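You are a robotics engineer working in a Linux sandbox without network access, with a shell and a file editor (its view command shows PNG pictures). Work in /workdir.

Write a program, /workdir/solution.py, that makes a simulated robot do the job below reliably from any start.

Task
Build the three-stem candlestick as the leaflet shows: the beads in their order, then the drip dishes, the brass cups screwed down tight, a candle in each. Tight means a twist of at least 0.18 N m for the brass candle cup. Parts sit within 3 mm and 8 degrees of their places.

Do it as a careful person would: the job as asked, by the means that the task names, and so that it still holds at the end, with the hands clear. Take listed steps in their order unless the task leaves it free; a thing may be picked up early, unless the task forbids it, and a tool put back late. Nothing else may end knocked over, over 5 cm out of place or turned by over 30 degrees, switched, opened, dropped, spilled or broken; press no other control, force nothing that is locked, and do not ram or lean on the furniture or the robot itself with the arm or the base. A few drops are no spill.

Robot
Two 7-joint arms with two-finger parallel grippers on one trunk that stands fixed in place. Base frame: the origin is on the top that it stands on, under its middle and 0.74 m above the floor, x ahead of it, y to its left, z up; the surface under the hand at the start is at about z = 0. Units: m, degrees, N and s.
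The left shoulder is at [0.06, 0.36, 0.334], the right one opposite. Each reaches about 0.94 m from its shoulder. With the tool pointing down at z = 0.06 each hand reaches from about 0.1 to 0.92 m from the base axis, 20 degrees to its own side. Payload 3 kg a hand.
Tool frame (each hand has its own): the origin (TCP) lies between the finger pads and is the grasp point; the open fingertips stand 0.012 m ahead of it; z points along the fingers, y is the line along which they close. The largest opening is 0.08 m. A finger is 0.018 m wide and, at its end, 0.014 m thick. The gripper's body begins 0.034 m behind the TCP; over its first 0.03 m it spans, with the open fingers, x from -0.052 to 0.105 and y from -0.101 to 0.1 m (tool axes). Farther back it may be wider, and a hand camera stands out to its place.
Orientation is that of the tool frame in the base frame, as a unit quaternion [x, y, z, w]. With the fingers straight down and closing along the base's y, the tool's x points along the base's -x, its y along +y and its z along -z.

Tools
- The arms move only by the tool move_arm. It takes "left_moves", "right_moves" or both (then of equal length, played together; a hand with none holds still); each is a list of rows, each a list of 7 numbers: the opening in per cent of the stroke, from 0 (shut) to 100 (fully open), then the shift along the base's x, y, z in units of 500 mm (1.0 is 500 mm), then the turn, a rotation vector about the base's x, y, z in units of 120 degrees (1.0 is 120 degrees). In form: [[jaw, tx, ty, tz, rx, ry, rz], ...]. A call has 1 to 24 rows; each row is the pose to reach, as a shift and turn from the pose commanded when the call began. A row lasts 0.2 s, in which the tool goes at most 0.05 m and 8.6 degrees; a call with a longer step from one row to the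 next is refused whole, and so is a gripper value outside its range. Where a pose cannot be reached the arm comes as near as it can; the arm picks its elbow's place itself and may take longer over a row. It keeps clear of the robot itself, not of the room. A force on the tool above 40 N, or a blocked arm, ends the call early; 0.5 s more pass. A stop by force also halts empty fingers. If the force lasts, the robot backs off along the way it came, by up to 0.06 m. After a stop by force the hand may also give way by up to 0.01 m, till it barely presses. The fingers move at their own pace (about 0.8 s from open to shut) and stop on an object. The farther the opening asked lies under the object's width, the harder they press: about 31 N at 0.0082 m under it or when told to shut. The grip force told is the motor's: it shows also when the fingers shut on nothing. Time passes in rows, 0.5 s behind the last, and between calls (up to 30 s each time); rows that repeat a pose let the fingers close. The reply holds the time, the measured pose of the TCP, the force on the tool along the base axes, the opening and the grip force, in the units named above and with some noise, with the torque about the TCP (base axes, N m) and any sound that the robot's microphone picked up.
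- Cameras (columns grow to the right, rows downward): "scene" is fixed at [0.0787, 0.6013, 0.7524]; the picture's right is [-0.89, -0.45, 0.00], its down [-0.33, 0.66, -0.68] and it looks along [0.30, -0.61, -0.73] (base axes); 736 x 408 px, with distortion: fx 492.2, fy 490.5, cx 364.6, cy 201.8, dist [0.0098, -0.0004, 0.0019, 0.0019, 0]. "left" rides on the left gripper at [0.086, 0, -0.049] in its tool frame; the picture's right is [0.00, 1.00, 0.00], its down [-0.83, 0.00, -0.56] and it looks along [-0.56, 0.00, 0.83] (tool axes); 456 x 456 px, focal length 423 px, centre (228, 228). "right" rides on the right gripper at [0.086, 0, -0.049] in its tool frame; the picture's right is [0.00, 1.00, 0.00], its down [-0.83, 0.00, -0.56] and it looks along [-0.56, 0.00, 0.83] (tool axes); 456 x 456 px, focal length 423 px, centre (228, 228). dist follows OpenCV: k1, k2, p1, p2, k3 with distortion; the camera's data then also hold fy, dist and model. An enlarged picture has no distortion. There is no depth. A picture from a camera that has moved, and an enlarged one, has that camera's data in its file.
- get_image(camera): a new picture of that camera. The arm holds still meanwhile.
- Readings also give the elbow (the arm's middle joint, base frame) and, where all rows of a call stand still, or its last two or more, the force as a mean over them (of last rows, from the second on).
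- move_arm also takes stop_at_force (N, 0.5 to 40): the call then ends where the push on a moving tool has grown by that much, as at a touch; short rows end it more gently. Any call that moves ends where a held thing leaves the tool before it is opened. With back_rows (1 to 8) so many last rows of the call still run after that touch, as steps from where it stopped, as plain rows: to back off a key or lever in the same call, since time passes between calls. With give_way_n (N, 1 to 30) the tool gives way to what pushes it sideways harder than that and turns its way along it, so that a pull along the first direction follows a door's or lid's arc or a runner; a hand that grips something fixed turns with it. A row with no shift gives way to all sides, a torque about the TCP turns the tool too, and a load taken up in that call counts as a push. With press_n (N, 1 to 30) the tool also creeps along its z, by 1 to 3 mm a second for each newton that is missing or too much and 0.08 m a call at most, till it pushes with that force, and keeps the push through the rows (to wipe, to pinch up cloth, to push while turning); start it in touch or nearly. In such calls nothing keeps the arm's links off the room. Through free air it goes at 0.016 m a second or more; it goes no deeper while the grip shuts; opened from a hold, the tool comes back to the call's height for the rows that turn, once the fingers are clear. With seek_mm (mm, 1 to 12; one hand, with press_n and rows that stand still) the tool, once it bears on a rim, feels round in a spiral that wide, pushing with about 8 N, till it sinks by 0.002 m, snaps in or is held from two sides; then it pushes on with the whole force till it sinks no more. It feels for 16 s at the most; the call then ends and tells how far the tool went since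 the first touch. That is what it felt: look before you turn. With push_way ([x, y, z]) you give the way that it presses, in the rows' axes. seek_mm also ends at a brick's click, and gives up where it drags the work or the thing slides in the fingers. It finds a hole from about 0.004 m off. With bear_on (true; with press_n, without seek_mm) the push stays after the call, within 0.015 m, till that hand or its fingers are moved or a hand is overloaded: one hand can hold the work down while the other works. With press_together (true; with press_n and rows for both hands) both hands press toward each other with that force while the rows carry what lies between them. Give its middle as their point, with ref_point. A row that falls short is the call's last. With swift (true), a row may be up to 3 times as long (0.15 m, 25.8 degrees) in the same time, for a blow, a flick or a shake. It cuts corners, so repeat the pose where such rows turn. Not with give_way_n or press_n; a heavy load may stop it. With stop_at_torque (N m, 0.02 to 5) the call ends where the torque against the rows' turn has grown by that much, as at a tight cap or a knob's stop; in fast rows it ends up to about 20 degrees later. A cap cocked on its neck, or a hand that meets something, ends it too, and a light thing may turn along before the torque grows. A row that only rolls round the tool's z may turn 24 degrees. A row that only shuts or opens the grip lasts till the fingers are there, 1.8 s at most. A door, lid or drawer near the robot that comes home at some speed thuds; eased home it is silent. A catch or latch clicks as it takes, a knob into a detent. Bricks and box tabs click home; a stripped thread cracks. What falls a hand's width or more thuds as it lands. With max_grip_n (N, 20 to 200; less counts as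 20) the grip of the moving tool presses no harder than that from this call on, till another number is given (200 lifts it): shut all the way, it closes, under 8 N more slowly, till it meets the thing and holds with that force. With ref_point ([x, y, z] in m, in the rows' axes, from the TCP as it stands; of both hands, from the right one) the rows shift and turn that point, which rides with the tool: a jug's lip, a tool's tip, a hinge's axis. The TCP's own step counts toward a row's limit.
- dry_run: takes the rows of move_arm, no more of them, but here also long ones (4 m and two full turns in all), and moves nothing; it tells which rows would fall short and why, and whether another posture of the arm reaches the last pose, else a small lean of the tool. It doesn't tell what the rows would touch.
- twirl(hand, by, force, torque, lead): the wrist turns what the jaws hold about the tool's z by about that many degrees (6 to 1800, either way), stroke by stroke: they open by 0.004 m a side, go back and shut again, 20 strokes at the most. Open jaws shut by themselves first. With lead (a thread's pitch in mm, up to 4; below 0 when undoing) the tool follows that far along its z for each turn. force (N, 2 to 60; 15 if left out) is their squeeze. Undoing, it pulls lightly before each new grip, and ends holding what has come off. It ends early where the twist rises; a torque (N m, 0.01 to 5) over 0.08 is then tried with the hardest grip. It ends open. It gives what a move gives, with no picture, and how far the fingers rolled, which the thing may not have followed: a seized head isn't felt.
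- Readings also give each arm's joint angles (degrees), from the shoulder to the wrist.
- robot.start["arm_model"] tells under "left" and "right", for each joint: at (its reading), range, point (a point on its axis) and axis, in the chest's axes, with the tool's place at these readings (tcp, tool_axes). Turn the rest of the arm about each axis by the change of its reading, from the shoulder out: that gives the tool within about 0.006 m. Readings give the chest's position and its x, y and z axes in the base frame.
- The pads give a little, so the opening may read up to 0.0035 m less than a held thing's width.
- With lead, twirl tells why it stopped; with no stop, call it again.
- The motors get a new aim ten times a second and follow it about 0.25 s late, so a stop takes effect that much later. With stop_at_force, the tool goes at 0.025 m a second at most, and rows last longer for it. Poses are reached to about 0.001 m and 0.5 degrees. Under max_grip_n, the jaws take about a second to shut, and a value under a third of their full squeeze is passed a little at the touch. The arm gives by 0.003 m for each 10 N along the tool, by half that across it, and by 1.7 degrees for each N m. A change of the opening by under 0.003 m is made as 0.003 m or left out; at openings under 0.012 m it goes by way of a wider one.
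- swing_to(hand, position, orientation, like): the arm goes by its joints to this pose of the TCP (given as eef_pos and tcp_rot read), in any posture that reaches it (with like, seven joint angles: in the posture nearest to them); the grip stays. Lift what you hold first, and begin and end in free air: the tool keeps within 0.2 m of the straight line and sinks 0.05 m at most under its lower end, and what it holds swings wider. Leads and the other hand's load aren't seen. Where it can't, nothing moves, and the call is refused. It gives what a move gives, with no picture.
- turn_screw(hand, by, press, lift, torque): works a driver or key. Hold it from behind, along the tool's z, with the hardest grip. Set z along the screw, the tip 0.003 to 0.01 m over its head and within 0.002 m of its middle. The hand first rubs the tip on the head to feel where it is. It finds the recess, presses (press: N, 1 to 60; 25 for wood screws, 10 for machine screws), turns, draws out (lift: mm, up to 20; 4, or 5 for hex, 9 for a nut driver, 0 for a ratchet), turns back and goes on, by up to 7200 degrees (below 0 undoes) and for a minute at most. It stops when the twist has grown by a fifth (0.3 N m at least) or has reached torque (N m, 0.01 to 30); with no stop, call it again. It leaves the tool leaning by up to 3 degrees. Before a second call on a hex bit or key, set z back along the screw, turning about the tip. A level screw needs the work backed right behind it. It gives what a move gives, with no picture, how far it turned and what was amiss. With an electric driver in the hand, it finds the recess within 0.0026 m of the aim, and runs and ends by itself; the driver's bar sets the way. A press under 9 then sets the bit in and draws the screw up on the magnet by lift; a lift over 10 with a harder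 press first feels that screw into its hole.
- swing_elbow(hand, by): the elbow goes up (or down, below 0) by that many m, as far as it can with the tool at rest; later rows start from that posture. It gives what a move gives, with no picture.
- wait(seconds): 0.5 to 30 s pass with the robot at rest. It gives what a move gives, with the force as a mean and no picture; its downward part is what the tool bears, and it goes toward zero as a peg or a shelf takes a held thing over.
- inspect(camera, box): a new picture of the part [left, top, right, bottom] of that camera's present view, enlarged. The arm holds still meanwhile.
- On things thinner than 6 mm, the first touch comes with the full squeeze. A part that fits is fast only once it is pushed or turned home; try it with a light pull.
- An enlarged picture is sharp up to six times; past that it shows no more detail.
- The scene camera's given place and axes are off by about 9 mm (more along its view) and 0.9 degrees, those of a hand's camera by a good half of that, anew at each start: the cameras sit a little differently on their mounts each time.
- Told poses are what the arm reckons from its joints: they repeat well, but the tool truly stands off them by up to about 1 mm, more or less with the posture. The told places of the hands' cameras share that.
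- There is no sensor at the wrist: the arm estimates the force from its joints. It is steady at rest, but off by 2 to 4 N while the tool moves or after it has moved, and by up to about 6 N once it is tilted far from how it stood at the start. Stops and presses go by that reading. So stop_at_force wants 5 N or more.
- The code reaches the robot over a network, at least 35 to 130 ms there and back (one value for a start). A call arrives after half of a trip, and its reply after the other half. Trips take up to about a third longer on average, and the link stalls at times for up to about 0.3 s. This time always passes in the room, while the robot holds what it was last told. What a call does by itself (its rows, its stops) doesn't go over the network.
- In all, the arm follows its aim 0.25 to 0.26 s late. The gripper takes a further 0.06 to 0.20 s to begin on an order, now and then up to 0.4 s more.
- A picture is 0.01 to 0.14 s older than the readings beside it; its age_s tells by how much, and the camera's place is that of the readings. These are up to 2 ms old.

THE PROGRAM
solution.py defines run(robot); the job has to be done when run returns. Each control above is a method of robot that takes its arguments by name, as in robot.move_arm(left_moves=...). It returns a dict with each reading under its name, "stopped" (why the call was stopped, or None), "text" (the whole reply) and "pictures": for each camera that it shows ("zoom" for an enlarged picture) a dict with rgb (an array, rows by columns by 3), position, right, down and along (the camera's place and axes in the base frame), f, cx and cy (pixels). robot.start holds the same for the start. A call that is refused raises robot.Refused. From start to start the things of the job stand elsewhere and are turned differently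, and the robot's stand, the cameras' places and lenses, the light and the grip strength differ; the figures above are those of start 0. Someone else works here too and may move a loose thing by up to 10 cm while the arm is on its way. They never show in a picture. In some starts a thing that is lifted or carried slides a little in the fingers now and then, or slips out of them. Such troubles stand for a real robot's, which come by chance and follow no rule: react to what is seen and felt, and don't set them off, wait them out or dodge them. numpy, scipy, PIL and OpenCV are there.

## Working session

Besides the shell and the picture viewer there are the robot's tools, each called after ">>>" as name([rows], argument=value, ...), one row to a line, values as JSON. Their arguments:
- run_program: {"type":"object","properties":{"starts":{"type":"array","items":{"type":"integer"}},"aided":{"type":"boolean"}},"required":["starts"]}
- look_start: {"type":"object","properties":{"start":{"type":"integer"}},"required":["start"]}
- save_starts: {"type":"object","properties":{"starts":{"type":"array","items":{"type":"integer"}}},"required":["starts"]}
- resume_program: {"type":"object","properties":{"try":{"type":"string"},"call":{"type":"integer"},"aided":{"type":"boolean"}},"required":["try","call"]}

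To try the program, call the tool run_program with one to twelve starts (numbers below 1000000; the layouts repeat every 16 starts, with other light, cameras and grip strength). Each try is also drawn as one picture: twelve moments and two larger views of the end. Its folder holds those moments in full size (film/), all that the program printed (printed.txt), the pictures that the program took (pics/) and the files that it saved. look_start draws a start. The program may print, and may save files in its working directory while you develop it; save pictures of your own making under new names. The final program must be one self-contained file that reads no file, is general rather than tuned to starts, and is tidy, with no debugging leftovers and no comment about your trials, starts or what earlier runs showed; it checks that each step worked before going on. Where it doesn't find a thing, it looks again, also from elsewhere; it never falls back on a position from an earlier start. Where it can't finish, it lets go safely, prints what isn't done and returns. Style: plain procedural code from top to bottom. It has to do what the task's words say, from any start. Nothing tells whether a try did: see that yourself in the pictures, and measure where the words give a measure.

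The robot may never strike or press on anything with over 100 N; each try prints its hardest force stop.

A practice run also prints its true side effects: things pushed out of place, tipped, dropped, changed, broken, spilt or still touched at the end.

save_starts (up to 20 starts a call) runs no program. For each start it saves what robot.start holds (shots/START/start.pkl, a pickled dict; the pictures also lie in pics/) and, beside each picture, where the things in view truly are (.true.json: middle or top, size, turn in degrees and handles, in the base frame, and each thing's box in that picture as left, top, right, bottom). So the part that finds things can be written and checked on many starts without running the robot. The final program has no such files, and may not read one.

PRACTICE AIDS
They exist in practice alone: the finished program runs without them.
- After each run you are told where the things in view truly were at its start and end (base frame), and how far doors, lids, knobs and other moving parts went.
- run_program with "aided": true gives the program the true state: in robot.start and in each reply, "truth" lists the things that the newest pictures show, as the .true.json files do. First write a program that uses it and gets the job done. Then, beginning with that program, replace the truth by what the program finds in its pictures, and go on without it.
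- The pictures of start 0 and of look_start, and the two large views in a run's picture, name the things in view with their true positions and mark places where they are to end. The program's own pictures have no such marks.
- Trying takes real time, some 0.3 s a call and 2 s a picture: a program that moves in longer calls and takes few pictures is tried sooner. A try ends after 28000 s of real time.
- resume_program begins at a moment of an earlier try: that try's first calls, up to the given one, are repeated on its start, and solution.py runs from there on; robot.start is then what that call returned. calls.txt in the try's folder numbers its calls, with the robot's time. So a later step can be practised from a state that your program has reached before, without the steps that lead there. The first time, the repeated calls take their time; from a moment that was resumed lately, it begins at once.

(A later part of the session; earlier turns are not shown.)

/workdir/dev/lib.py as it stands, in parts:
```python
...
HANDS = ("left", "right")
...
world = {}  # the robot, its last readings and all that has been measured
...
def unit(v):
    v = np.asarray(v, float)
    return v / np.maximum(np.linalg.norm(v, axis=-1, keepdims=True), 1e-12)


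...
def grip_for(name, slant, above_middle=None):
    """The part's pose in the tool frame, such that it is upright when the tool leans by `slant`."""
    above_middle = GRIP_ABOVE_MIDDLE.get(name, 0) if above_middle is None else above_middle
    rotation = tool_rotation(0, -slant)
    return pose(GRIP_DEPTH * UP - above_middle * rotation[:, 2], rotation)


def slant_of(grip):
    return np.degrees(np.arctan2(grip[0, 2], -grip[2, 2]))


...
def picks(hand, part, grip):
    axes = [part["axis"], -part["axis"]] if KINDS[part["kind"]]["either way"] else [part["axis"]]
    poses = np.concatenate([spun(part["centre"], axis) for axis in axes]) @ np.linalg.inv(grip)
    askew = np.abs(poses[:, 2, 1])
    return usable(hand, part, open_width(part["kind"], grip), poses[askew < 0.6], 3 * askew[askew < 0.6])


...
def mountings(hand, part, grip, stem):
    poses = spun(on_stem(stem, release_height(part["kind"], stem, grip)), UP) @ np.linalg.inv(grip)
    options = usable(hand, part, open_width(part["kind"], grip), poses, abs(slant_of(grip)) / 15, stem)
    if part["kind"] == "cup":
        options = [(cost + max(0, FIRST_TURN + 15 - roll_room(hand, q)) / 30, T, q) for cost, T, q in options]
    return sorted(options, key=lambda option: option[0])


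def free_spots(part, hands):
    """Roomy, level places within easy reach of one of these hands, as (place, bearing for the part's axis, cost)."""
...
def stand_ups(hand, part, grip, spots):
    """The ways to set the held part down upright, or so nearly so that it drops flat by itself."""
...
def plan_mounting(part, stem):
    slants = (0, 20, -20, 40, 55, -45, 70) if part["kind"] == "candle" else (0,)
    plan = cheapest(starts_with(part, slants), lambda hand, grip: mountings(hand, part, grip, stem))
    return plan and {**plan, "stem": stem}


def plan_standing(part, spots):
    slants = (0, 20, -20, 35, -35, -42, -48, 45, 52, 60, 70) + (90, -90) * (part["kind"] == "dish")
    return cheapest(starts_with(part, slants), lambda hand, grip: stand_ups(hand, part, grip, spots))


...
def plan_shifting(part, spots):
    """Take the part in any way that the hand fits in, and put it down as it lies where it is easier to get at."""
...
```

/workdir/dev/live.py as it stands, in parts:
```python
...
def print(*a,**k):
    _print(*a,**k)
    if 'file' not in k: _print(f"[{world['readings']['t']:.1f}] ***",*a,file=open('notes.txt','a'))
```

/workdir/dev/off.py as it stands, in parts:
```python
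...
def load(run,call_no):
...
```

```bash
cd /workdir && cat src/k_act.py src/l_job.py
```

```text
# ------------------------------------------------------------------ handling

def checked(stopped, doing):
    if stopped:
        raise Setback(f"stopped while {doing}: {stopped}")


def can_slide(hand, T):
    text = call("dry_run", **rows_through(hand, line(tool_pose(hand), T, 0.01)))["text"]
    note("dry run", text if "fall short" in text else "")
    return "fall short" not in text


def go_near(hand, options, offset):
    """Travel to the offset pose of the best option that can be got to; return that option's pose."""
    for _, T, q in options[:8]:
        world["tried"][hand].append(T)
        near, reached = inverse(hand, offset(T)[None], [q])
        if reached[0] and travel(hand, near[0]):
            checked(slide(hand, offset(T)), "closing in")
            if is_at(hand, offset(T)) and can_slide(hand, T):
                return T
    raise Setback(f"the {hand} arm found no way")


def last_look(hand, part):
    """See that the part is still there, and where exactly; return how far it is from where it was expected."""
    view = close_up(steady_picture(hand), part["centre"], 0.06 if part["kind"] == "candle" else 0.045)
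    doubt(part)
    if view:
        guesses = around(part["centre"], 0.012, 0.006)
        centre, axis, score = fit(part["kind"], [view], guesses, part["axis"], (0.02, 0.02, 1e-4, 0.1), (5, 2.5, 1.2, 0.8))
        note("last look", part["kind"], centre - part["centre"], angle_between(axis, part["axis"]), score)
        truth_of(part["kind"], centre)
        if score > 0.08 and np.linalg.norm(centre - part["centre"]) < 0.012 and angle_between(axis, part["axis"]) < 15:
            return centre - part["centre"]
    raise Setback(f"the {part['kind']} part is not where it was")


def reach_for(hand, part, opening, options):
    """Bring the open hand down to the part by one of the options; return the tool's pose."""
    take_turn(hand)
    set_jaws(hand, opening)
    T = go_near(hand, options, lambda T: backed(T, APPROACH))
    T = shifted(T, last_look(hand, part))
    checked(slide(hand, backed(T, APPROACH - 0.005)), "lining up")
    checked(slide(hand, T, 0.003, stop_at_force=8), "reaching for a part")
    if not is_at(hand, T):
        raise Setback(f"the hand did not get down to the {part['kind']} part")
    return T


def drag(hand, part, options):
    T, slack = reach_for(hand, part, FULL_OPENING, options), 0.015
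    pull = T[:3, 1] * np.sign(T[:3, 1] @ (T[:3, 3] - part["centre"]))
    slide(hand, shifted(T, (DRAG + slack) * pull), 0.004, stop_at_force=8)
    part["centre"] = part["centre"] + max((tool_pose(hand) - T)[:3, 3] @ pull - slack, 0) * pull
    checked(slide(hand, shifted(backed(tool_pose(hand), APPROACH), -slack * pull), 0.01), "drawing back")


def grasp(hand, part, grip, options):
    name, shape = part["kind"], KINDS[part["kind"]]
    opening = open_width(name, grip)
    narrowest = min(2 * shape["radius"], shape["height"] if abs(grip[1, 2]) > 0.3 else 1)
    T = reach_for(hand, part, opening, options)
    set_jaws(hand, 0, max_grip_n=HANDLING_GRIP)
    note("grip", grip_width(hand), (np.linalg.inv(T) @ tool_pose(hand)[:, 3])[:3])
    if not narrowest - 0.005 < grip_width(hand) < opening - JAW_PLAY + 0.003:
        set_jaws(hand, opening)
        raise Setback(f"the fingers did not close on the {name} part as they should")
    short_by = (np.linalg.inv(tool_pose(hand)) @ T)[:3, 3] * (1, 0, 1)
    world["held"], world["last taken"] = {"hand": hand, "part": part, "grip": shifted(grip, short_by)}, part
    truth_in_hand()


def is_held():
    held = world["held"]
    return bool(held) and grip_width(held["hand"]) > 0.008


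def check_grip():
    if not is_held():
        raise Setback("the part has left the fingers")


def lift(hand, way, distance=APPROACH):
    checked(slide(hand, way(tool_pose(hand), distance), 0.01), "lifting a part")
    check_grip()


def part_with():
    """From here on the part is not being carried; it is taken to be where the fingers have it now."""
    held, world["held"] = world["held"], None
    place = tool_pose(held["hand"]) @ held["grip"]
    held["part"].update(centre=place[:3, 3], axis=place[:3, 2])


def let_go(hand):
    if world["held"]:
        part_with()
    set_jaws(hand, grip_width(hand) + JAW_PLAY)
    checked(slide(hand, backed(tool_pose(hand), APPROACH), 0.012), "drawing back")


def set_down(hand, options):
    T = go_near(hand, options, lambda T: backed(T, APPROACH))
    truth_in_hand()
    checked(slide(hand, backed(T, MOST_SLIDE), 0.004, stop_at_force=8), "lowering a part")
    for _ in range(2):
        stopped = slide(hand, raised(T, -0.001), 0.0015, stop_at_force=5)
        note("set down", stopped, tool_pose(hand)[:3, 3] - T[:3, 3])
        if not stopped or is_at(hand, T):
            break
    check_grip()
    let_go(hand)


# ----------------------------------------------------------- work on a stem

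def shows_dish(wide, stem):
    view = crop(wide, seat("dish", stem), 0.045)
    return view and fit("dish", [view], seat("dish", stem), UP, (0.008, 0.008, 0.002, 0.02), (8, 4, 2, 1.2))[2] > least_score("dish")


def line_up(hand, stem):
    """Look at the stem; return the tool's pose with the held part's foot on the stem's top."""
    held, wide = world["held"], steady_picture(hand)
    seen = sight_crown(wide, stem, 0.012)
    truth_in_hand()
    if not seen or (held["part"]["kind"] == "cup" and not shows_dish(wide, stem)):
        raise Setback("the stem is not as it was left")
    top = seen[0] + (KINDS["cup"]["height"] / 2 if crown(stem)[0] == "cup" else 0) * UP
    now = tool_pose(hand) @ held["grip"]
    upright = pose(top + KINDS[held["part"]["kind"]]["height"] / 2 * UP, upright_to(now[:3, 2]).T @ now[:3, :3])
    return upright @ np.linalg.inv(held["grip"])


def sink(hand, height):
    """Lower the held part until it bears, or the tool is down at that height."""
    T = tool_pose(hand)
    stopped = slide(hand, raised(T, height - T[2, 3]), 0.0025, stop_at_force=7)
    note("sink", tool_pose(hand)[2, 3] - height, stopped, world["readings"][hand + "_wrist_force"])
    check_grip()


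def feel_in(hand):
    """Feel round for the hole; tell whether the part went into it."""
    stopped = move(hand, np.array([tool_pose(hand)] * 2), press_n=8, seek_mm=6, push_way=[0, 0, -1])
    note("seek", stopped, tool_pose(hand)[:3, 3])
    check_grip()
    return "sank" in (stopped or "")


def roll(hand, degrees, **options):
    T = tool_pose(hand)
    turns = np.linspace(0, degrees, int(np.ceil(abs(degrees) / 16)) + 1)[1:]
    return move(hand, np.array([T @ pose(rotation=turn(UP, by)) for by in turns]), **options)


def enter(hand, name, touching, way_down):
    """Bring the part down from the tool's height at which it touches; tell whether it went on, or in."""
    def depth():
        return touching - tool_pose(hand)[2, 3]

    lowest = touching - way_down - 0.006 * (name == "candle")
    sink(hand, lowest)
    if name == "cup":
        return depth() < 0.0065 and (depth() > 0.0022 or feel_in(hand))
    if depth() < 0.009 and feel_in(hand):
        sink(hand, lowest)
        return name == "candle" or depth() > 0.009
    return depth() > 0.009


def put_on(hand, stem, options):
    """Bring the held part over the stem and down on it as far as it has to go."""
    name, grip = world["held"]["part"]["kind"], world["held"]["grip"]
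    foot = crown(stem)[1] + (KINDS["cup"]["height"] / 2 if name == "candle" else 0)
    way_down = foot + KINDS[name]["height"] / 2 - release_height(name, stem, grip)
    go_near(hand, options, lambda T: raised(T, way_down + HOVER_GAP))
    for _ in range(2):
        T = line_up(hand, stem)
        checked(slide(hand, raised(T, MOST_SLIDE), 0.01), "nearing the stem")
        if enter(hand, name, T[2, 3], way_down):
            note("put on", name, T[:3, 3] - tool_pose(hand)[:3, 3], way_down)
            truth_near(name)
            return
        if name == "cup":
            roll(hand, -16)
        checked(slide(hand, raised(T, HOVER_GAP), 0.01), "lifting a part")
    raise Setback(f"the {name} part did not go onto its stem")


def screw_down(hand):
    """Run the cup down until it bears on the dish and the twist has risen to TIGHT."""
    for by, torque in ((1500, TIGHT), (800, TIGHT), (120, TIGHT - 0.05)):
        stopped = call("twirl", hand=hand, by=by, force=60, torque=torque, lead=PITCH / MM)["stopped"]
        world["opening"][hand] = grip_width(hand)
        note("twirl", tool_pose(hand)[:3, 3], world["readings"]["text"][world["readings"]["text"].find("fingers rolled"):])
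        truth_near("cup"); truth_near("base")
        if stopped:
            break
    world["tight"] = "rose to the torque asked" in (stopped or "")


def unscrew(hand):
    """Undo a cup that has got tight before it was home, and keep hold of it."""
    world["tight"] = False
    for _ in range(3):
        stopped = call("twirl", hand=hand, by=-1000, force=60, lead=-PITCH / MM)["stopped"]
        note("untwirl", tool_pose(hand)[:3, 3], world["readings"]["text"][world["readings"]["text"].find("fingers rolled"):])
        if stopped:
            break


def rise_on_stem(hand, name, stem):
    """How far above its seat a part of that kind stands upright on the stem; None if it doesn't."""
    place, views, tilt_give = seat(name, stem), [], 0.01 if name == "cup" else 0.1
    guesses = np.concatenate([around(place + rise * UP, 0.004, 0.004) for rise in (0, 0.006, 0.012, 0.02)])
    for count in range(5):
        wide = look_at(hand, place, 0.21, unlike(views)) if count else steady_picture(hand)
        view = wide and close_up(wide, place, 0.06 if name == "candle" else 0.045)
        views += [view] if view else []
        if view and len(views) > 1:
            centre, axis, score = fit(name, views[-2:], guesses, UP, (0.008, 0.008, 0.02, tilt_give), (4, 2, 1.2, 0.8))
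            note("seated", name, centre - place, angle_between(axis, UP), score)
            truth_of(name, centre)
            if score > least_score(name) + 0.15 and np.linalg.norm((centre - place)[:2]) < 0.008 and angle_between(axis, UP) < 7:
                return centre[2] - place[2]
    return None


def is_home(name, rise):
    return rise is not None and -2 * SEATED < rise < SEATED and (name != "cup" or world["tight"])


def confirm(hand, name, stem):
    if name == "cup":
        locate_stand(hand, stem)
    if not is_home(name, rise_on_stem(hand, name, stem)):
        raise Setback(f"the {name} part does not sit on its stem as it should")


def review(hand, stem):
    """Dishes and candles sit loosely; if one is no longer on top of its stem, its step is due again."""
    stack = world["stacks"][stem]
    if stack and stack[-1] in ("dish", "candle") and rise_on_stem(hand, stack[-1], stem) is None:
        print(f"the {stack.pop()} has come off stem {stem + 1}")


def mount(hand, stem, options):
    name, grip = world["held"]["part"]["kind"], world["held"]["grip"]
    put_on(hand, stem, options)
    if name == "cup":
        part_with()
        checked(roll(hand, FIRST_TURN, press_n=3, max_grip_n=200), "starting the thread")
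        too_high = (tool_pose(hand) @ grip)[2, 3] - seat(name, stem)[2] - THREAD_LENGTH
        if too_high > 0.002:
            set_jaws(hand, grip_width(hand) + JAW_PLAY / 2)
            checked(slide(hand, raised(tool_pose(hand), -too_high), 0.002, stop_at_force=8), "taking a deeper hold")
        screw_down(hand)
    let_go(hand)
    confirm(hand, name, stem)


# ------------------------------------------------------------------- the job

def get_bearings():
    """Find the stand, calibrate both cameras on it, and survey the table."""
    world["room"] = room_about(pose((0.3, 0, 0)), pose((0.46, 0, 0)), 0.6) + [box(pose((0.4, 0, 0)), (0.25, 0.6, 0.14))]
    for hand in HANDS:
        x, _, z = tool_pose(hand)[:3, 3]
        checked(slide(hand, shifted(tool_pose(hand), (min(0.45 - x, 0), 0, max(0.32 - z, 0))), 0.03), "drawing back")
    take_turn("left")
    locate_stand("left")
    views = survey("left")
    measure_room(views)
    calibrate("left")
    measure_room(views)
    note_parts(views)
    take_turn("right")
    calibrate("right")
    study_new_parts()
    world["rack"] = [box(pose(part["centre"] * (1, 1, 0), world["floors"][1]["pose"][:3, :3]), RACK_HALF)
                     for part in world["parts"] if part["kind"] == "candle" and part["axis"][2] > 0.9]


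def next_move(name, stem):
    """The part to take next, and the plan for it: one of that kind if any can be got at, else one that is in the way."""
    wanted = [part for part in world["parts"] if part["kind"] == name]
    choices = []
    for part in sorted(wanted, key=lambda part: (-round(part["axis"][2], 1), np.linalg.norm(part["centre"] - on_stem(stem, 0)))):
        plan = plan_for(part, stem)
        if plan:
            note("plan", name, part["centre"], part["axis"], plan["hand"], slant_of(plan["grip"]) if "grip" in plan else "drag", plan.get("grip", np.eye(4))[1, 2], plan["cost"], plan.get("stem"))
            choices.append((plan["cost"] + 5 * (not part["sure"]), part, plan))
            if choices[-1][0] < 4:
                break
    _, part, plan = min(choices, key=lambda choice: choice[0], default=(None, None, None))
    pick_cost = plan["picks"][0][0] if plan else np.inf
    if pick_cost > EASY:
        for hemmed_in in [part] if plan else wanted:
            part, plan = plan_clearing(hemmed_in, stem, pick_cost) or (part, plan)
    if not plan:
        raise Setback(f"no {name} part is to be found within reach")
    return part, plan


def advance(name, stem):
    """Bring a part of that kind one move nearer to its stem; tell whether it is home."""
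    study_new_parts()
    part, plan = next_move(name, stem)
    if "grip" not in plan:
        drag(plan["hand"], part, plan["picks"])
        return False
    grasp(plan["hand"], part, plan["grip"], plan["picks"])
    lift(plan["hand"], raised if part["kind"] == "candle" else backed)
    if "stem" in plan:
        mount(plan["hand"], stem, plan["goals"])
    else:
        set_down(plan["hand"], plan["goals"])
    return "stem" in plan


def get_clear(hand):
    """Bring the hand, with what it still holds, clear of what it was working on."""
    call("wait", seconds=1)
    if world["held"] and not is_held():
        part_with()
    if not world["held"] and world["opening"][hand] == 0:
        set_jaws(hand, grip_width(hand) + JAW_PLAY)
    held = world["held"]
    if tool_clearance(tool_pose(hand)[None], carried_balls(hand), world["floors"] + things(held and held["part"]))[0] < SWING_ROOM:
        slide(hand, (raised if held else backed)(tool_pose(hand), OFF_STEM), 0.008)


def put_down(hand):
    """Put what the hand still holds on a free spot."""
    if world["held"]:
        part, grip = world["held"]["part"], world["held"]["grip"]
        spots = free_spots(part, HANDS)
        set_down(hand, stand_ups(hand, part, grip, spots) or set_downs(hand, part, grip, lying_lean(grip), spots))


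def finish(name, stem, rise):
    """Take hold of a part that is on its stem but not home; screw it down, or take it off to start afresh."""
    part, grip = world["last taken"], grip_for(name, 0)
    part.update(centre=seat(name, stem) + rise * UP, axis=UP)
    options = {hand: picks(hand, part, grip) for hand in HANDS}
    hand = min(HANDS, key=lambda hand: options[hand][0][0] if options[hand] else np.inf)
    grasp(hand, part, grip, options[hand])
    if name != "cup" or world["tight"]:
        if name == "cup":
            unscrew(hand)
        lift(hand, raised, OFF_STEM)
        mount(hand, stem, mountings(hand, part, grip, stem))
    else:
        part_with()
        screw_down(hand)
        let_go(hand)
        confirm(hand, name, stem)


def recover(name, stem):
    """After a setback, look at everything afresh; tell whether the part is home after all."""
    hand = world["working hand"]
    get_clear(hand)
    take_turn(hand)
    locate_stand(hand, stem)
    rise = rise_on_stem(hand, name, stem) if world["last taken"] and not world["held"] else None
    if rise is None:
        world["tight"] = False
        put_down(hand)
        review(hand, stem)
        note_parts(survey(hand, widely=world["setbacks"] > 1))
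    elif not is_home(name, rise):
        finish(name, stem, rise)
    return rise is not None


def do_step(name, stem):
    """Work on a step of the leaflet until it is done, or an earlier one is due again; tell whether it came to that."""
    world.update({"tight": False, "last taken": None, "setbacks": 0, "tried": {hand: [] for hand in HANDS}})
    action = advance
    for _ in range(MOST_MOVES):
        try:
            if action(name, stem):
                forget(world["last taken"])
                world["stacks"][stem].append(name)
            if steps_left()[:1] != [(name, stem)]:
                return True
            action = advance
        except Setback as setback:
            print(f"{name} for stem {stem + 1}: {setback}")
            action = recover
            world["setbacks"] += 1
            if world["setbacks"] > MOST_SETBACKS:
                break
    return False


def look_over():
    for stem in range(3):
        review(world["working hand"], stem)


def build():
    for _ in range(len(JOB) + MOST_REPEATS):
        if not steps_left():
            persist(look_over)
        if not steps_left() or not do_step(*steps_left()[0]):
            return


def withdraw():
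    hand = world["working hand"]
    get_clear(hand)
    put_down(hand)
    take_turn(hand)
    travel(hand, np.radians(READY))


def persist(action):
    """Try something up to three times; tell whether it worked."""
    for _ in range(3):
        try:
            action()
            return True
        except Setback as setback:
            print(setback)
    return False


def run(robot):
    world.update({"robot": robot, "readings": robot.start, "held": None, "stand": None, "parts": [], "stacks": [[], [], []],
                  "floors": [box(pose((0, 0, -0.5)), (3, 3, 0.5))], "rack": [], "trail": {hand: [] for hand in HANDS},
                  "arms": {hand: read_arm(robot.start, hand) for hand in HANDS}, "working hand": "left",
                  "opening": dict.fromkeys(HANDS, FULL_OPENING), "mount error": dict.fromkeys(HANDS, np.eye(4))})
    if persist(get_bearings):
        build()
    if not persist(withdraw) and is_held():
        hand = world["working hand"]
        slide(hand, raised(tool_pose(hand), -tool_pose(hand)[2, 3]), 0.005, stop_at_force=6)
        set_jaws(hand, grip_width(hand) + JAW_PLAY)
    for name, stem in steps_left():
        print(f"not done: {name} on stem {stem + 1}")
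```

```bash
cd /workdir && ls runs/044_start54 && awk '{print}' runs/044_start54/notes.txt | awk -F'[][]' '$2+0>2280' | cut -c1-230 | head -220
```

```text
calls.txt
film
film.png
moves.txt
notes.txt
pics
printed.txt
solution.py
worlds.pkl
   [2283.8] dry run 
   [2284.9] last look candle [0.1, -1.5, 0.0] 0.1815 0.447
   [2284.9]      off truth [-0.2, -0.1, 0.0] true tilt 0
   [2290.3] grip 0.0194 [-0.4, -0.9, 0.4]
   [2290.3]      truth in hand [0.2, 0.1, 0.0] tilt 0 expected 0.4131
   [2293.9] *** CHAOS leg candle [0.333, -0.2273, 0.194]
   [2295.1] SOUND ['heard: thud']
   [2295.1] NEWPOS 1466 red candle [0.29, -0.233, 0.038] -82.0 89
[2297.2] *** candle for stem 3: chaos
   [2297.2] == recover candle 2 call 1467
   [2305.3] crown 0 candle [-0.1, 0.2, 0.0] 0.5004
   [2305.3] crown 1 cup [-0.1, 0.2, 0.0] 1.0509
   [2310.9] seated candle [0.4, -2.5, 0.9] 0.1606 -0.1662
   [2310.9]      off truth [-0.0025, 0.1785, 0.0009] true tilt 0
   [2315.6] seated candle [2.2, 0.1, -0.1] 0.2243 -0.2229
   [2315.6]      off truth [-0.0007, 0.1811, -0.0001] true tilt 0
   [2323.2] seated candle [-0.7, 3.8, -1.1] 0.0906 -0.2115
   [2323.2]      off truth [-0.0036, 0.1847, -0.0011] true tilt 0
   [2327.8] seated candle [-2.6, -3.3, -0.8] 0.0983 -0.1985
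   [2327.8]      off truth [-0.0055, 0.1776, -0.0008] true tilt 0
   [2381.5] == advance candle 2 call 1538
   [2401.6]      off truth [0.0351, 0.001, 0.0162] true tilt 89
   [2401.6] study left candle [0.3251, -0.232, 0.0542] [-0.0052, -0.2204, 0.9754] 0.0573 False
   [2407.1]      off truth [9.2, 1.7, -0.7] true tilt 89
   [2407.1] study left candle [0.2992, -0.2313, 0.0373] [-0.9912, -0.1287, 0.0319] 0.1854 False
   [2413.1]      off truth [-0.4, 0.3, -0.4] true tilt 89
   [2413.1] study left candle [0.2896, -0.2327, 0.0376] [-0.9901, -0.1399, 0.0072] 0.3754 True
   [2413.1] plan candle [0.2797, -0.3241, 0.053] [0.0, 0.0, 1.0] left 0.0 0.0 0.0792 2
   [2423.2] dry run 
   [2424.4] last look candle [0.1, -0.8, 0.0] 0.8052 0.4905
   [2424.4]      off truth [-0.2, 0.1, 0.0] true tilt 0
   [2429.9] grip 0.019 [0.1, -0.1, -0.6]
   [2429.9]      truth in hand [-0.2, 0.5, -0.0] tilt 0 expected 0.5728
   [2437.1] dry run 
   [2438.2] crown 2 cup [-0.4, -0.8, 0.0] 0.616
   [2438.2]      truth in hand [0.5, 0.8, 0.4] tilt 1 expected 0.162
   [2444.4] sink 0.006 stopped in row 23 (left hand): the force on the tool changed by as much as was asked; the commanded pose now lies on the row's line, as far along as the tool got [-0.3, 0.8, 1.4]
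   [2444.4] put on candle [-0.3, 0.1, 20.0] 0.02
   [2444.4]      truth [0.383, 0.04, 0.169] -89.0 0
   [2453.1] seated candle [-0.2, 0.3, 0.7] 0.595 0.4331
   [2453.1]      off truth [-1.1, 1.3, 0.7] true tilt 0
   [2453.1] == advance candle 1 call 1583
[2453.1] *** candle for stem 2: no candle part is to be found within reach
   [2453.1] == recover candle 1 call 1583
   [2487.9] crown 0 candle [-0.3, -0.7, 0.0] 0.5154
   [2487.9] crown 2 candle [0.3, -0.8, 0.0] 0.5261
   [2506.2] == advance candle 1 call 1604
   [2514.5]      off truth [-11.3, -3.3, -16.2] true tilt 89
   [2514.5] study left candle [0.2787, -0.2363, 0.0218] [-0.9943, -0.107, 0.0] 0.1643 False
   [2522.4]      off truth [-0.3, 0.6, -3.3] true tilt 89
   [2522.4] study left candle [0.2897, -0.2324, 0.0347] [-0.9882, -0.1329, 0.0759] 0.3615 True
   [2522.4] plan candle [0.2897, -0.2324, 0.0347] [-0.9882, -0.1329, 0.0759] right 93.6478 0.0059 9.4709 None
   [2572.5] dry run 
   [2573.6] last look candle [-0.2, -0.3, 0.0] 0.2761 0.4168
   [2573.6]      off truth [-0.5, 0.2, -3.3] true tilt 89
   [2579.0] grip 0.0186 [-0.5, -0.4, -0.2]
   [2579.0]      truth in hand [0.9, 0.2, -3.2] tilt 90 expected 85.6056
   [2587.2] dry run 
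   [2587.2]      truth in hand [0.5, -0.5, -2.6] tilt 90 expected 85.7059
   [2593.2] set down None [-0.2, -0.4, -0.5]
   [2594.6] NEWPOS 1640 red candle [0.251, 0.052, 0.022] -70.0 90
   [2595.9] == advance candle 1 call 1641
   [2598.8]      off truth [-0.0, -0.4, -0.2] true tilt 90
   [2598.8] study right candle [0.251, 0.0516, 0.0218] [-0.9421, -0.3353, 0.0] 0.4979 False
   [2606.9]      off truth [-0.0, -0.2, -0.2] true tilt 90
   [2606.9] study right candle [0.251, 0.0518, 0.0218] [-0.9419, -0.336, -0.0] 0.4699 True
   [2606.9] plan candle [0.251, 0.0518, 0.0218] [-0.9419, -0.336, -0.0] right 98.0 0.0064 6.1016 None
   [2632.8] dry run 
   [2633.9] last look candle [0.1, -0.1, 0.0] 0.289 0.4848
   [2633.9]      off truth [0.1, -0.3, -0.2] true tilt 90
   [2639.2] grip 0.0186 [-0.1, 0.4, -0.1]
   [2639.2]      truth in hand [-0.0, -0.0, -0.2] tilt 90 expected 89.6614
   [2642.8] dry run 
   [2642.8]      truth in hand [-0.3, 0.2, 0.1] tilt 90 expected 89.9113
   [2648.8] set down None [-0.3, 0.1, 0.0]
   [2649.7] NEWPOS 1669 red candle [0.252, 0.112, 0.022] -70.0 90
   [2651.1] == advance candle 1 call 1670
   [2653.8]      off truth [0.0, 0.1, -0.2] true tilt 90
   [2653.8] study right candle [0.252, 0.1121, 0.0218] [-0.9408, -0.3391, 0.0] 0.4985 False
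   [2661.5]      off truth [0.1, -0.0, -0.2] true tilt 90
   [2661.5] study right candle [0.2521, 0.112, 0.0218] [-0.941, -0.3384, 0.0] 0.4709 True
   [2661.5] plan candle [0.2521, 0.112, 0.0218] [-0.941, -0.3384, 0.0] right -98.0 -0.0038 6.0872 None
   [2679.5] dry run 
   [2680.6] last look candle [-0.5, -0.4, -0.0] 1.0954 0.3592
   [2680.6]      off truth [-0.4, -0.4, -0.2] true tilt 90
   [2685.9] grip 0.0186 [0.3, -0.7, -0.7]
   [2685.9]      truth in hand [0.5, 0.4, -0.3] tilt 90 expected 89.7436
   [2687.3] *** CHAOS lift candle [0.2524, 0.1117, 0.0661]
[2690.6] *** candle for stem 2: chaos
   [2690.6] == recover candle 1 call 1692
   [2699.2] crown 0 candle [-0.4, -0.0, 0.0] 0.5107
   [2699.2] crown 2 candle [0.4, -0.3, 0.0] 0.5049
   [2703.8] seated candle [-0.8, -0.9, -1.8] 0.3821 -0.0716
   [2703.8]      off truth [-0.002, 0.0892, 0.0162] true tilt 0
   [2707.9] seated candle [-9.9, 4.6, 18.2] 0.5135 -0.1685
   [2707.9]      off truth [-0.0091, -0.0852, 0.0362] true tilt 0
   [2713.0] seated candle [-9.9, 4.2, 25.2] 0.7035 -0.0865
   [2713.0]      off truth [-0.0091, -0.0856, 0.0432] true tilt 0
   [2721.3] seated candle [5.0, -3.5, -3.1] 0.2381 -0.2163
   [2721.3]      off truth [0.0037, 0.0866, 0.0149] true tilt 0
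   [2784.3] == advance candle 1 call 1766
   [2803.8]      off truth [0.0, -0.5, -0.2] true tilt 90
   [2803.8] study right candle [0.252, 0.1115, 0.0218] [-0.9383, -0.3459, -0.0] 0.4642 False
   [2808.8]      off truth [0.1, -0.4, -0.2] true tilt 90
   [2808.8] study right candle [0.2521, 0.1116, 0.0218] [-0.9391, -0.3438, -0.0] 0.4743 True
   [2808.8] plan candle [0.2521, 0.1116, 0.0218] [-0.9391, -0.3438, -0.0] right -94.0 0.0019 7.0748 None
   [2832.2] dry run 
   [2833.3] last look candle [0.0, 0.2, -0.0] 0.2138 0.3265
   [2833.3]      off truth [0.1, -0.2, -0.2] true tilt 90
   [2839.1] grip 0.0186 [0.2, -0.1, 0.6]
   [2839.1]      truth in hand [-0.0, -0.1, -0.2] tilt 90 expected 89.9296
   [2843.6] dry run 
   [2843.6]      truth in hand [-0.5, 0.3, 0.1] tilt 90 expected 89.8724
   [2849.6] set down None [-0.3, 0.5, -0.7]
   [2851.9] == advance candle 1 call 1794
   [2854.6]      off truth [-0.5, 0.3, -0.2] true tilt 90
   [2854.6] study right candle [0.2505, 0.1123, 0.0218] [-1.0, -0.0017, -0.0] 0.4586 False
   [2862.5]      off truth [0.1, 0.4, -0.2] true tilt 90
   [2862.5] study right candle [0.2511, 0.1124, 0.0218] [-1.0, -0.0042, 0.0] 0.4625 True
   [2862.5] plan candle [0.2511, 0.1124, 0.0218] [-1.0, -0.0042, 0.0] right -94.0 0.0739 6.4449 None
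   [2887.1] dry run 
   [2888.2] last look candle [0.6, 0.1, -0.0] 0.2065 0.3816
   [2888.2]      off truth [0.7, 0.5, -0.2] true tilt 90
   [2893.8] grip 0.0186 [-0.2, 0.8, 0.1]
   [2893.8]      truth in hand [-0.7, -0.3, -0.2] tilt 90 expected 90.4436
   [2897.2] dry run 
   [2897.2]      truth in hand [-1.1, -0.3, 0.4] tilt 90 expected 89.8711
   [2903.3] set down stopped in row 21 (right hand): the force on the tool changed by as much as was asked; the commanded pose now lies on the row's line, as far along as the tool got [0.3, 0.1, 0.5]
   [2905.8] == advance candle 1 call 1822
   [2908.4]      off truth [-0.8, 0.1, -0.2] true tilt 90
   [2908.4] study right candle [0.2512, 0.1121, 0.0218] [-0.9961, 0.0885, -0.0] 0.4534 False
   [2916.4]      off truth [-0.2, 0.0, -0.2] true tilt 90
   [2916.4] study right candle [0.2518, 0.112, 0.0218] [-0.996, 0.0897, -0.0] 0.4762 True
   [2916.4] plan candle [0.2518, 0.112, 0.0218] [-0.996, 0.0897, -0.0] right 94.0 0.02 6.1736 None
   [2936.3] dry run 
   [2937.4] last look candle [-0.0, 0.2, -0.0] 0.0957 0.4942
   [2937.4]      off truth [-0.3, 0.2, -0.2] true tilt 90
   [2943.2] grip 0.0186 [0.9, 0.1, 0.2]
   [2943.2]      truth in hand [-0.3, -0.2, -0.2] tilt 90 expected 90.0963
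   [2949.3] dry run 
   [2949.3]      truth in hand [0.3, 0.0, 0.1] tilt 90 expected 89.9332
   [2955.7] set down stopped in row 21 (right hand): the force on the tool changed by as much as was asked; the commanded pose now lies on the row's line, as far along as the tool got [-0.4, 0.1, -0.1]
   [2958.0] == advance candle 1 call 1850
   [2961.7]      off truth [-0.4, -0.3, -0.2] true tilt 90
   [2961.7] study right candle [0.2516, 0.1127, 0.0218] [-0.1623, -0.9867, -0.0] 0.4591 False
   [2968.4]      off truth [-0.3, -0.4, -0.2] true tilt 90
   [2968.4] study right candle [0.2517, 0.1126, 0.0218] [-0.1638, -0.9865, -0.0] 0.4302 True
   [2968.4] plan candle [0.2517, 0.1126, 0.0218] [-0.1638, -0.9865, -0.0] right -94.0 0.01 6.1443 None
   [2989.4] dry run 
   [2990.5] last look candle [0.4, 1.1, -0.0] 0.4087 0.3885
   [2990.5]      off truth [0.1, 0.7, -0.2] true tilt 90
   [2995.8] grip 0.0186 [0.3, -0.7, 0.2]
   [2995.8]      truth in hand [-0.9, -0.2, -0.1] tilt 90 expected 89.9224
   [3004.7] dry run 
   [3004.7]      truth in hand [-0.9, -0.9, -0.3] tilt 90 expected 89.5356
   [3010.7] set down None [-0.2, -0.8, 0.1]
   [3013.1] == advance candle 1 call 1879
   [3015.8]      off truth [-0.8, 0.5, -0.2] true tilt 90
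   [3015.8] study right candle [0.2512, 0.1125, 0.0218] [-0.4897, 0.8719, -0.0] 0.4321 False
   [3022.8]      off truth [-0.5, 0.1, -0.2] true tilt 90
   [3022.8] study right candle [0.2515, 0.1121, 0.0218] [-0.4906, 0.8714, 0.0] 0.4344 True
   [3022.8] plan candle [0.2515, 0.1121, 0.0218] [-0.4906, 0.8714, 0.0] right 98.0 0.0108 6.2403 None
   [3050.6] dry run 
   [3051.7] last look candle [-0.1, 0.1, 0.0] 0.2629 0.4505
   [3051.7]      off truth [-0.6, 0.2, -0.2] true tilt 90
   [3057.0] grip 0.0186 [0.1, -0.4, -0.4]
   [3057.0]      truth in hand [-0.4, 0.8, -0.3] tilt 90 expected 90.3103
   [3062.3] dry run 
   [3062.3]      truth in hand [-0.2, -0.4, -0.3] tilt 90 expected 90.1328
   [3068.6] set down stopped in row 21 (right hand): the force on the tool changed by as much as was asked; the commanded pose now lies on the row's line, as far along as the tool got [0.2, 0.5, 0.7]
   [3069.5] NEWPOS 1906 red candle [0.173, 0.113, 0.01] -30.0 90
   [3071.0] == advance candle 1 call 1907
   [3075.0]      off truth [-0.9, -0.9, -0.2] true tilt 90
   [3075.0] study right candle [0.1721, 0.1121, 0.0098] [-0.4817, -0.8763, 0.0] 0.5269 False
   [3081.5]      off truth [-0.8, -0.7, -0.2] true tilt 90
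   [3081.5] study right candle [0.1722, 0.1123, 0.0098] [-0.4902, -0.8716, 0.0] 0.5163 True
   [3081.5] plan candle [0.1722, 0.1123, 0.0098] [-0.4902, -0.8716, 0.0] right -82.0 0.2189 8.2521 None
   [3097.0] dry run 
   [3098.1] last look candle [-0.2, -0.1, -0.0] 0.4901 0.5081
   [3098.1]      off truth [-0.9, -0.7, -0.2] true tilt 90
   [3103.9] grip 0.0186 [-0.1, -0.9, 0.1]
   [3103.9]      truth in hand [2.0, -1.0, 0.1] tilt 90 expected 90.1107
   [3115.3] dry run 
   [3115.3]      truth in hand [1.8, -0.4, 0.6] tilt 90 expected 90.0577
   [3121.3] set down None [0.3, 0.8, -0.1]
   [3123.6] == advance candle 1 call 1939
   [3126.5]      off truth [0.1, 0.1, -0.2] true tilt 90
   [3126.5] study right candle [0.2501, 0.1121, 0.0218] [0.9902, 0.1397, -0.0] 0.4588 False
   [3134.0]      off truth [0.2, 0.1, -0.2] true tilt 90
   [3134.0] study right candle [0.2502, 0.1121, 0.0218] [0.9899, 0.1417, 0.0] 0.4464 True
   [3134.0] plan candle [0.2502, 0.1121, 0.0218] [0.9899, 0.1417, 0.0] right -86.0 0.0026 7.0837 None
   [3158.2] dry run 
   [3159.4] last look candle [-0.2, 0.3, -0.0] 0.2034 0.4576
   [3159.4]      off truth [0.0, 0.4, -0.2] true tilt 90
   [3164.7] grip 0.0186 [-0.6, 0.5, 0.1]
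   [3164.7]      truth in hand [-0.1, 0.2, -0.2] tilt 90 expected 90.0099
   [3170.9] dry run 
   [3170.9]      truth in hand [-0.7, -0.5, 0.1] tilt 90 expected 90.0648
   [3176.9] set down None [-0.5, 0.4, 0.0]
   [3178.1] NEWPOS 1967 red candle [0.312, 0.152, 0.022] 170.0 90
   [3179.5] == advance candle 1 call 1968
   [3182.2]      off truth [-0.5, 0.0, -0.2] true tilt 90
   [3182.2] study right candle [0.3115, 0.152, 0.0218] [0.1692, 0.9856, -0.0] 0.4458 False
   [3190.0]      off truth [-0.5, 0.0, -0.2] true tilt 90
   [3190.0] study right candle [0.3115, 0.152, 0.0218] [0.1735, 0.9848, -0.0] 0.4355 True
   [3190.0] plan candle [0.3115, 0.152, 0.0218] [0.1735, 0.9848, -0.0] right -94.0 0.0002 6.0692 None
   [3214.8] dry run 
   [3215.9] last look candle [0.0, -0.7, -0.0] 0.8112 0.422
   [3215.9]      off truth [-0.5, -0.7, -0.2] true tilt 90
   [3221.3] grip 0.0186 [-0.4, -1.2, 0.1]
   [3221.3]      truth in hand [-1.0, -0.1, -0.1] tilt 90 expected 89.9921
   [3224.9] dry run 
   [3224.9]      truth in hand [-0.5, -0.2, 0.5] tilt 90 expected 90.0355
   [3231.1] set down stopped in row 21 (right hand): the force on the tool changed by as much as was asked; the commanded pose now lies on the row's line, as far along as the tool got [-0.1, -0.2, -0.3]
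   [3233.4] == advance candle 1 call 1996
   [3236.1]      off truth [-0.3, 0.1, -0.2] true tilt 90
   [3236.1] study right candle [0.3117, 0.1521, 0.0218] [0.1716, 0.9852, -0.0] 0.4501 False
   [3243.9]      off truth [-0.2, 0.1, -0.2] true tilt 90
   [3243.9] study right candle [0.3118, 0.1521, 0.0218] [0.1766, 0.9843, 0.0] 0.4353 True
   [3243.9] plan candle [0.3118, 0.1521, 0.0218] [0.1766, 0.9843, 0.0] right 86.0 0.003 6.1224 None
```

```bash
cd /workdir && cat dev/off.py dev/live.py dev/chaos.py dev/note.py dev/build.sh
```

```text
# offline: restore a dumped world
import pickle,ast,re,time,numpy as np
exec(open('/workdir/dev/lib.py').read()); NOTES=False
np.set_printoptions(precision=3,suppress=True,linewidth=200)
def dumps(run):
    f=open(f'/workdir/runs/{run}/worlds.pkl','rb'); out=[]
    try:
        while True: out.append(pickle.load(f))
    except EOFError: return out
def load(run,call_no):
    n,tag,w=[d for d in dumps(run) if d[0]<=call_no][-1]
    world.clear(); world.update(w); R={'t':0}
    for l in open(f'/workdir/runs/{run}/moves.txt'):
        m=re.match(r'(\d+) \S+ \S+ (\w+) (\[.*?\]) (\[.*?\]) (\S+)',l)
        if int(m.group(1))<=call_no:
            h=m.group(2); R[h+'_joint angles']=ast.literal_eval(m.group(4)); R[h+'_grip_width']=float(m.group(5))
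            T=forward(h,np.radians(R[h+'_joint angles']))[0][0]; R[h+'_eef_pos']=ast.literal_eval(m.group(3)); R[h+'_tcp_rot']=Rotation.from_matrix(T[:3,:3]).as_quat()
    world['readings']=R
    return tag
import json,glob,os
def view_at(run,n):
    F=sorted([f for f in glob.glob(f'/workdir/runs/{run}/pics/*.json') if 'true' not in f and '/000_' not in f],key=lambda f:int(os.path.basename(f).split('_')[0]))
    N=[c for c,_,k in calls_of(run) if k in('inspect','get_image')]; assert len(F)==len(N),(len(F),len(N))
    k=N.index(n); f=F[k]; d=json.load(open(f)); rgb=cv2.imread(f[:-4]+'png')[...,::-1].copy()
    while 'zoom' in F[k]: k-=1
    hand='left' if 'left' in F[k] else 'right'
    T=pose(d['position'],Rotation.from_matrix(np.column_stack([d['right'],d['down'],d['along']])).as_matrix())
    return {'hand':hand,'rgb':rgb,'told':T,'f':d['f'],'middle':np.array([d['cx'],d['cy']])-.5,'tool':T@np.linalg.inv(CAMERA_MOUNT),'opening':.04}
def calls_of(run): return [(int(l.split()[0]),float(l.split()[1]),l.split()[3]) for l in open(f'/workdir/runs/{run}/calls.txt') if l[0].isdigit()]
def drawn(view,name,c,a):
    im=view['rgb'][...,::-1].copy(); P,N,W=edge_points(KINDS[name],np.array([c]),np.array([a]),camera_pose(view)[:3,3])
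    for p,w in zip(project(view,P[0]),W[0]):
        if w>0: cv2.circle(im,tuple(int(v) for v in (p*8).round()),12,(0,0,255),-1,cv2.LINE_AA,3)
    return im


import pickle as _pk
_call,_advance,_recover=call,advance,recover
_seen=[]; _n=[0]
def call(control,**a):
    _n[0]+=1
    r=_call(control,**a)
    if control in('move_arm','swing_to','twirl'):
        h=a.get('hand') or ('left' if 'left_moves' in a else 'right')
        print(_n[0],r['t'],control,h,r[h+'_eef_pos'],r[h+'_joint angles'],r[h+'_grip_width'],r[h+'_wrist_force'],r['stopped'],file=open('moves.txt','a'))
    txt=r.get('text','')
    if 'sound' in txt or 'heard' in txt: note('SOUND',[l for l in txt.split('\n') if 'sound' in l or 'heard' in l])
    for o in r.get('truth',[]):
        c=np.array(o.get('centre',(9,9,9)))
        if min(np.linalg.norm(c-tool_pose(h)[:3,3]) for h in HANDS)<.045 and world['held']: continue
        if not any(n==o['name'] and np.linalg.norm(c-p)<.004 for n,p in _seen):
            if world['readings']['t']>60 and c[2]<.07 or any(n==o['name'] for n,_ in _seen) and not any(k in o['name'] for k in('bead','dish','cup','red candle')): note('NEWPOS',_n[0],o['name'],o['centre'],o.get('yaw'),o.get('tilt'))
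            _seen.append((o['name'],c))
    return r
def _dump(tag):
    _pk.dump((_n[0],tag,{k:v for k,v in world.items() if k not in('robot','readings')}),open('worlds.pkl','ab'))
    note('==',*tag,'call',_n[0])
def advance(n,s): _dump(('advance',n,s)); return _advance(n,s)
def recover(n,s): _dump(('recover',n,s)); return _recover(n,s)

_print=print
def print(*a,**k):
    _print(*a,**k)
    if 'file' not in k: _print(f"[{world['readings']['t']:.1f}] ***",*a,file=open('notes.txt','a'))


_lift,_go_leg,_line_up=lift,go_leg,line_up
_C={'rng':None,'when':None}
P_DROP={'candle':.55,'cup':.25,'dish':.4}
def _drop(hand):
    note('*** CHAOS',_C['when'],world['held']['part']['kind'],tool_pose(hand)[:3,3]); _C['when']=None
    set_jaws(hand,grip_width(hand)+.02); set_jaws(hand,0)
    raise Setback('chaos')
def lift(hand,way,distance=APPROACH):
    if _C['rng'] is None: _C['rng']=np.random.default_rng(int(abs(world['robot'].start['left_eef_pos'][0])*1e4))
    _lift(hand,way,distance); r=_C['rng']
    _C['when']=r.choice(['lift','leg','leg','hover']) if r.random()<P_DROP.get(world['held']['part']['kind'],.2) and world['setbacks']<2 else None
    if _C['when']=='lift': _drop(hand)
def go_leg(hand,q):
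    if world['held'] and _C['when']=='leg':
        _go_leg(hand,posture(hand)+_C['rng'].uniform(.1,.8)*(q-posture(hand))); _drop(hand)
    return _go_leg(hand,q)
def line_up(hand,stem):
    if _C['when']=='hover': _drop(hand)
    return _line_up(hand,stem)


def note(*a):
    if NOTES: print(f"   [{world['readings']['t']:.1f}]",*[np.round(v*(1000 if np.size(v)>1 and np.abs(v).max()<.03 else 1),1 if np.size(v)>1 and np.abs(v).max()<.03 else 4).tolist() if isinstance(v,(np.ndarray,float,np.floating)) else v for v in a],file=open('notes.txt','a'))
NOTES=True
NAMES=dict(green='green',blue='blue',purple='purple',yellow='yellow',orange='orange d',dish='dish',cup='cup',candle='red candle',base='base')
def nearest_truth(k,p):
    C=[o for o in world['readings'].get('truth',[]) if NAMES[k] in o['name'] and 'rack' not in o['name']]
    return min(C,key=lambda o:np.linalg.norm(o['centre']-p)) if C else None
def truth_in_hand():
    h=world['held']; T=tool_pose(h['hand']); o=nearest_truth(h['part']['kind'],T[:3,3])
    if o: note('     truth in hand',(np.linalg.inv(T)@np.r_[o['centre'],1])[:3]-h['grip'][:3,3],'tilt',o.get('tilt'),'expected',angle_between((T@h['grip'])[:3,2],UP))
def truth_near(k):
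    o=nearest_truth(k,tool_pose(world['working hand'])[:3,3])
    if o: note('     truth',o['centre'],o.get('yaw'),o.get('tilt'))
def truth_of(k,c):
    o=nearest_truth(k,c)
    if o: note('     off truth',c-np.array(o['centre']),'true tilt',o.get('tilt'))
#!/bin/bash
# usage: build.sh out extra-files...
cd /workdir; out=$1; shift; cat src/[a-y]_*.py "$@" > $out
```

```bash
cd /workdir && dev/build.sh dev/lib.py dev/note.py && cat > /tmp/a1.py <<'E'
exec(open('/workdir/dev/off.py').read())
for call_no in (1670,1850):
    print(load('044_start54',call_no))
    part=[p for p in world['parts'] if p['kind']=='candle'][0]
    print(world['parts'])
    part['sure']=True
    if call_no==1670: part.update(centre=np.array([0.2521, 0.112, 0.0218]),axis=unit([-0.941, -0.3384, 0.0]))
    stem=1
    hands = [hand for hand in HANDS if mountings(hand, part, grip_for(part["kind"], 0), stem)]
    print('hands',hands)
    spots=free_spots(part,hands or HANDS)
    print('spots',[(s[0].round(3).tolist(),round(s[2],2)) for s in spots[::18]])
    for slant in (0, 20, -20, 40, 55, -45, 60,70,80):
        g=grip_for('candle',slant)
        for h in HANDS:
            pk=picks(h,part,g); m=mountings(h,part,g,stem); su=stand_ups(h,part,g,spots)
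            print(slant,h,'pick',pk and round(pk[0][0],2),'mount',m and round(m[0][0],2),'standup',su and round(su[0][0],2))
    for f in (lambda:plan_mounting(part,stem),lambda:plan_standing(part,spots),lambda:plan_shifting(part,spots)):
        t=time.time(); p=f(); print(p and (p['cost'],p['hand'],slant_of(p['grip']),p['picks'][0][0]),time.time()-t)
E
python3 /tmp/a1.py
```

```text
('advance', 'candle', 1)
[{'kind': 'candle', 'centre': array([0.252, 0.112, 0.022]), 'axis': array([-0.939, -0.343,  0.001]), 'score': np.float64(0.4699259307927535), 'sure': False, 'tried': []}]
hands ['left', 'right']
spots [([0.252, -0.008, 0.012], np.float64(0.0)), ([0.172, -0.008, 0.0], np.float64(0.0)), ([0.172, 0.052, 0.0], np.float64(0.0)), ([0.252, 0.052, 0.012], np.float64(0.0)), ([0.252, -0.068, 0.012], np.float64(0.0)), ([0.172, -0.068, 0.0], np.float64(0.0)), ([0.172, 0.112, 0.0], np.float64(0.0)), ([0.252, 0.112, 0.012], np.float64(0.0)), ([0.152, -0.128, 0.0], np.float64(0.0)), ([0.132, 0.152, 0.0], np.float64(0.0)), ([0.292, 0.152, 0.012], np.float64(0.0)), ([0.372, 0.172, 0.012], np.float64(0.0)), ([0.432, 0.172, 0.012], np.float64(0.0)), ([0.132, -0.188, 0.0], np.float64(0.0))]
0 left pick [] mount 0.02 standup 0.04
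0 right pick [] mount 0.03 standup 0.03
20 left pick [] mount 1.35 standup 0.03
20 right pick [] mount 1.35 standup 0.03
-20 left pick [] mount 1.35 standup 0.04
-20 right pick [] mount 1.35 standup 0.04
40 left pick [] mount 2.69 standup 0.02
40 right pick [] mount 2.68 standup 0.04
55 left pick [] mount 3.7 standup 0.03
55 right pick [] mount 3.69 standup 0.04
-45 left pick [] mount 3.03 standup []
-45 right pick [] mount 3.02 standup []
60 left pick [] mount 4.04 standup 0.03
60 right pick [] mount 4.03 standup 0.04
70 left pick [] mount 4.94 standup []
70 right pick [] mount 5.07 standup []
80 left pick [] mount [] standup []
80 right pick [] mount [] standup []
None 0.3370635509490967
None 0.5058157444000244
(np.float64(6.087243046293532), 'right', np.float64(-98.00000000000001), np.float64(0.053434132339460844)) 16.02076244354248
('advance', 'candle', 1)
[{'kind': 'candle', 'centre': array([0.252, 0.113, 0.022]), 'axis': array([-0.176, -0.984, -0.   ]), 'score': np.float64(0.47622433950768206), 'sure': False, 'tried': []}]
hands ['left', 'right']
spots [([0.172, -0.008, 0.0], np.float64(0.0)), ([0.252, -0.008, 0.012], np.float64(0.0)), ([0.252, 0.052, 0.012], np.float64(0.0)), ([0.172, 0.052, 0.0], np.float64(0.0)), ([0.172, -0.068, 0.0], np.float64(0.0)), ([0.252, -0.068, 0.012], np.float64(0.0)), ([0.252, 0.112, 0.012], np.float64(0.0)), ([0.172, 0.112, 0.0], np.float64(0.0)), ([0.152, -0.128, 0.0], np.float64(0.0)), ([0.132, 0.152, 0.0], np.float64(0.0)), ([0.312, 0.152, 0.012], np.float64(0.0)), ([0.432, 0.172, 0.012], np.float64(0.0)), ([0.252, 0.172, 0.012], np.float64(0.0)), ([0.372, 0.172, 0.012], np.float64(0.0))]
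0 left pick [] mount 0.02 standup 0.04
0 right pick [] mount 0.03 standup 0.03
20 left pick [] mount 1.35 standup 0.03
20 right pick [] mount 1.35 standup 0.03
-20 left pick [] mount 1.35 standup 0.04
-20 right pick [] mount 1.35 standup 0.04
40 left pick [] mount 2.69 standup 0.03
40 right pick [] mount 2.68 standup 0.04
55 left pick [] mount 3.7 standup 0.03
55 right pick [] mount 3.69 standup 0.04
-45 left pick [] mount 3.03 standup []
-45 right pick [] mount 3.02 standup []
60 left pick [] mount 4.04 standup 0.03
60 right pick [] mount 4.03 standup 0.04
70 left pick [] mount 4.94 standup []
70 right pick [] mount 5.07 standup []
80 left pick [] mount [] standup []
80 right pick [] mount [] standup []
None 0.27732110023498535
None 0.4385824203491211
(np.float64(6.10709274925441), 'right', np.float64(-94.02337616516797), np.float64(0.0712535457502192)) 16.188108205795288
```

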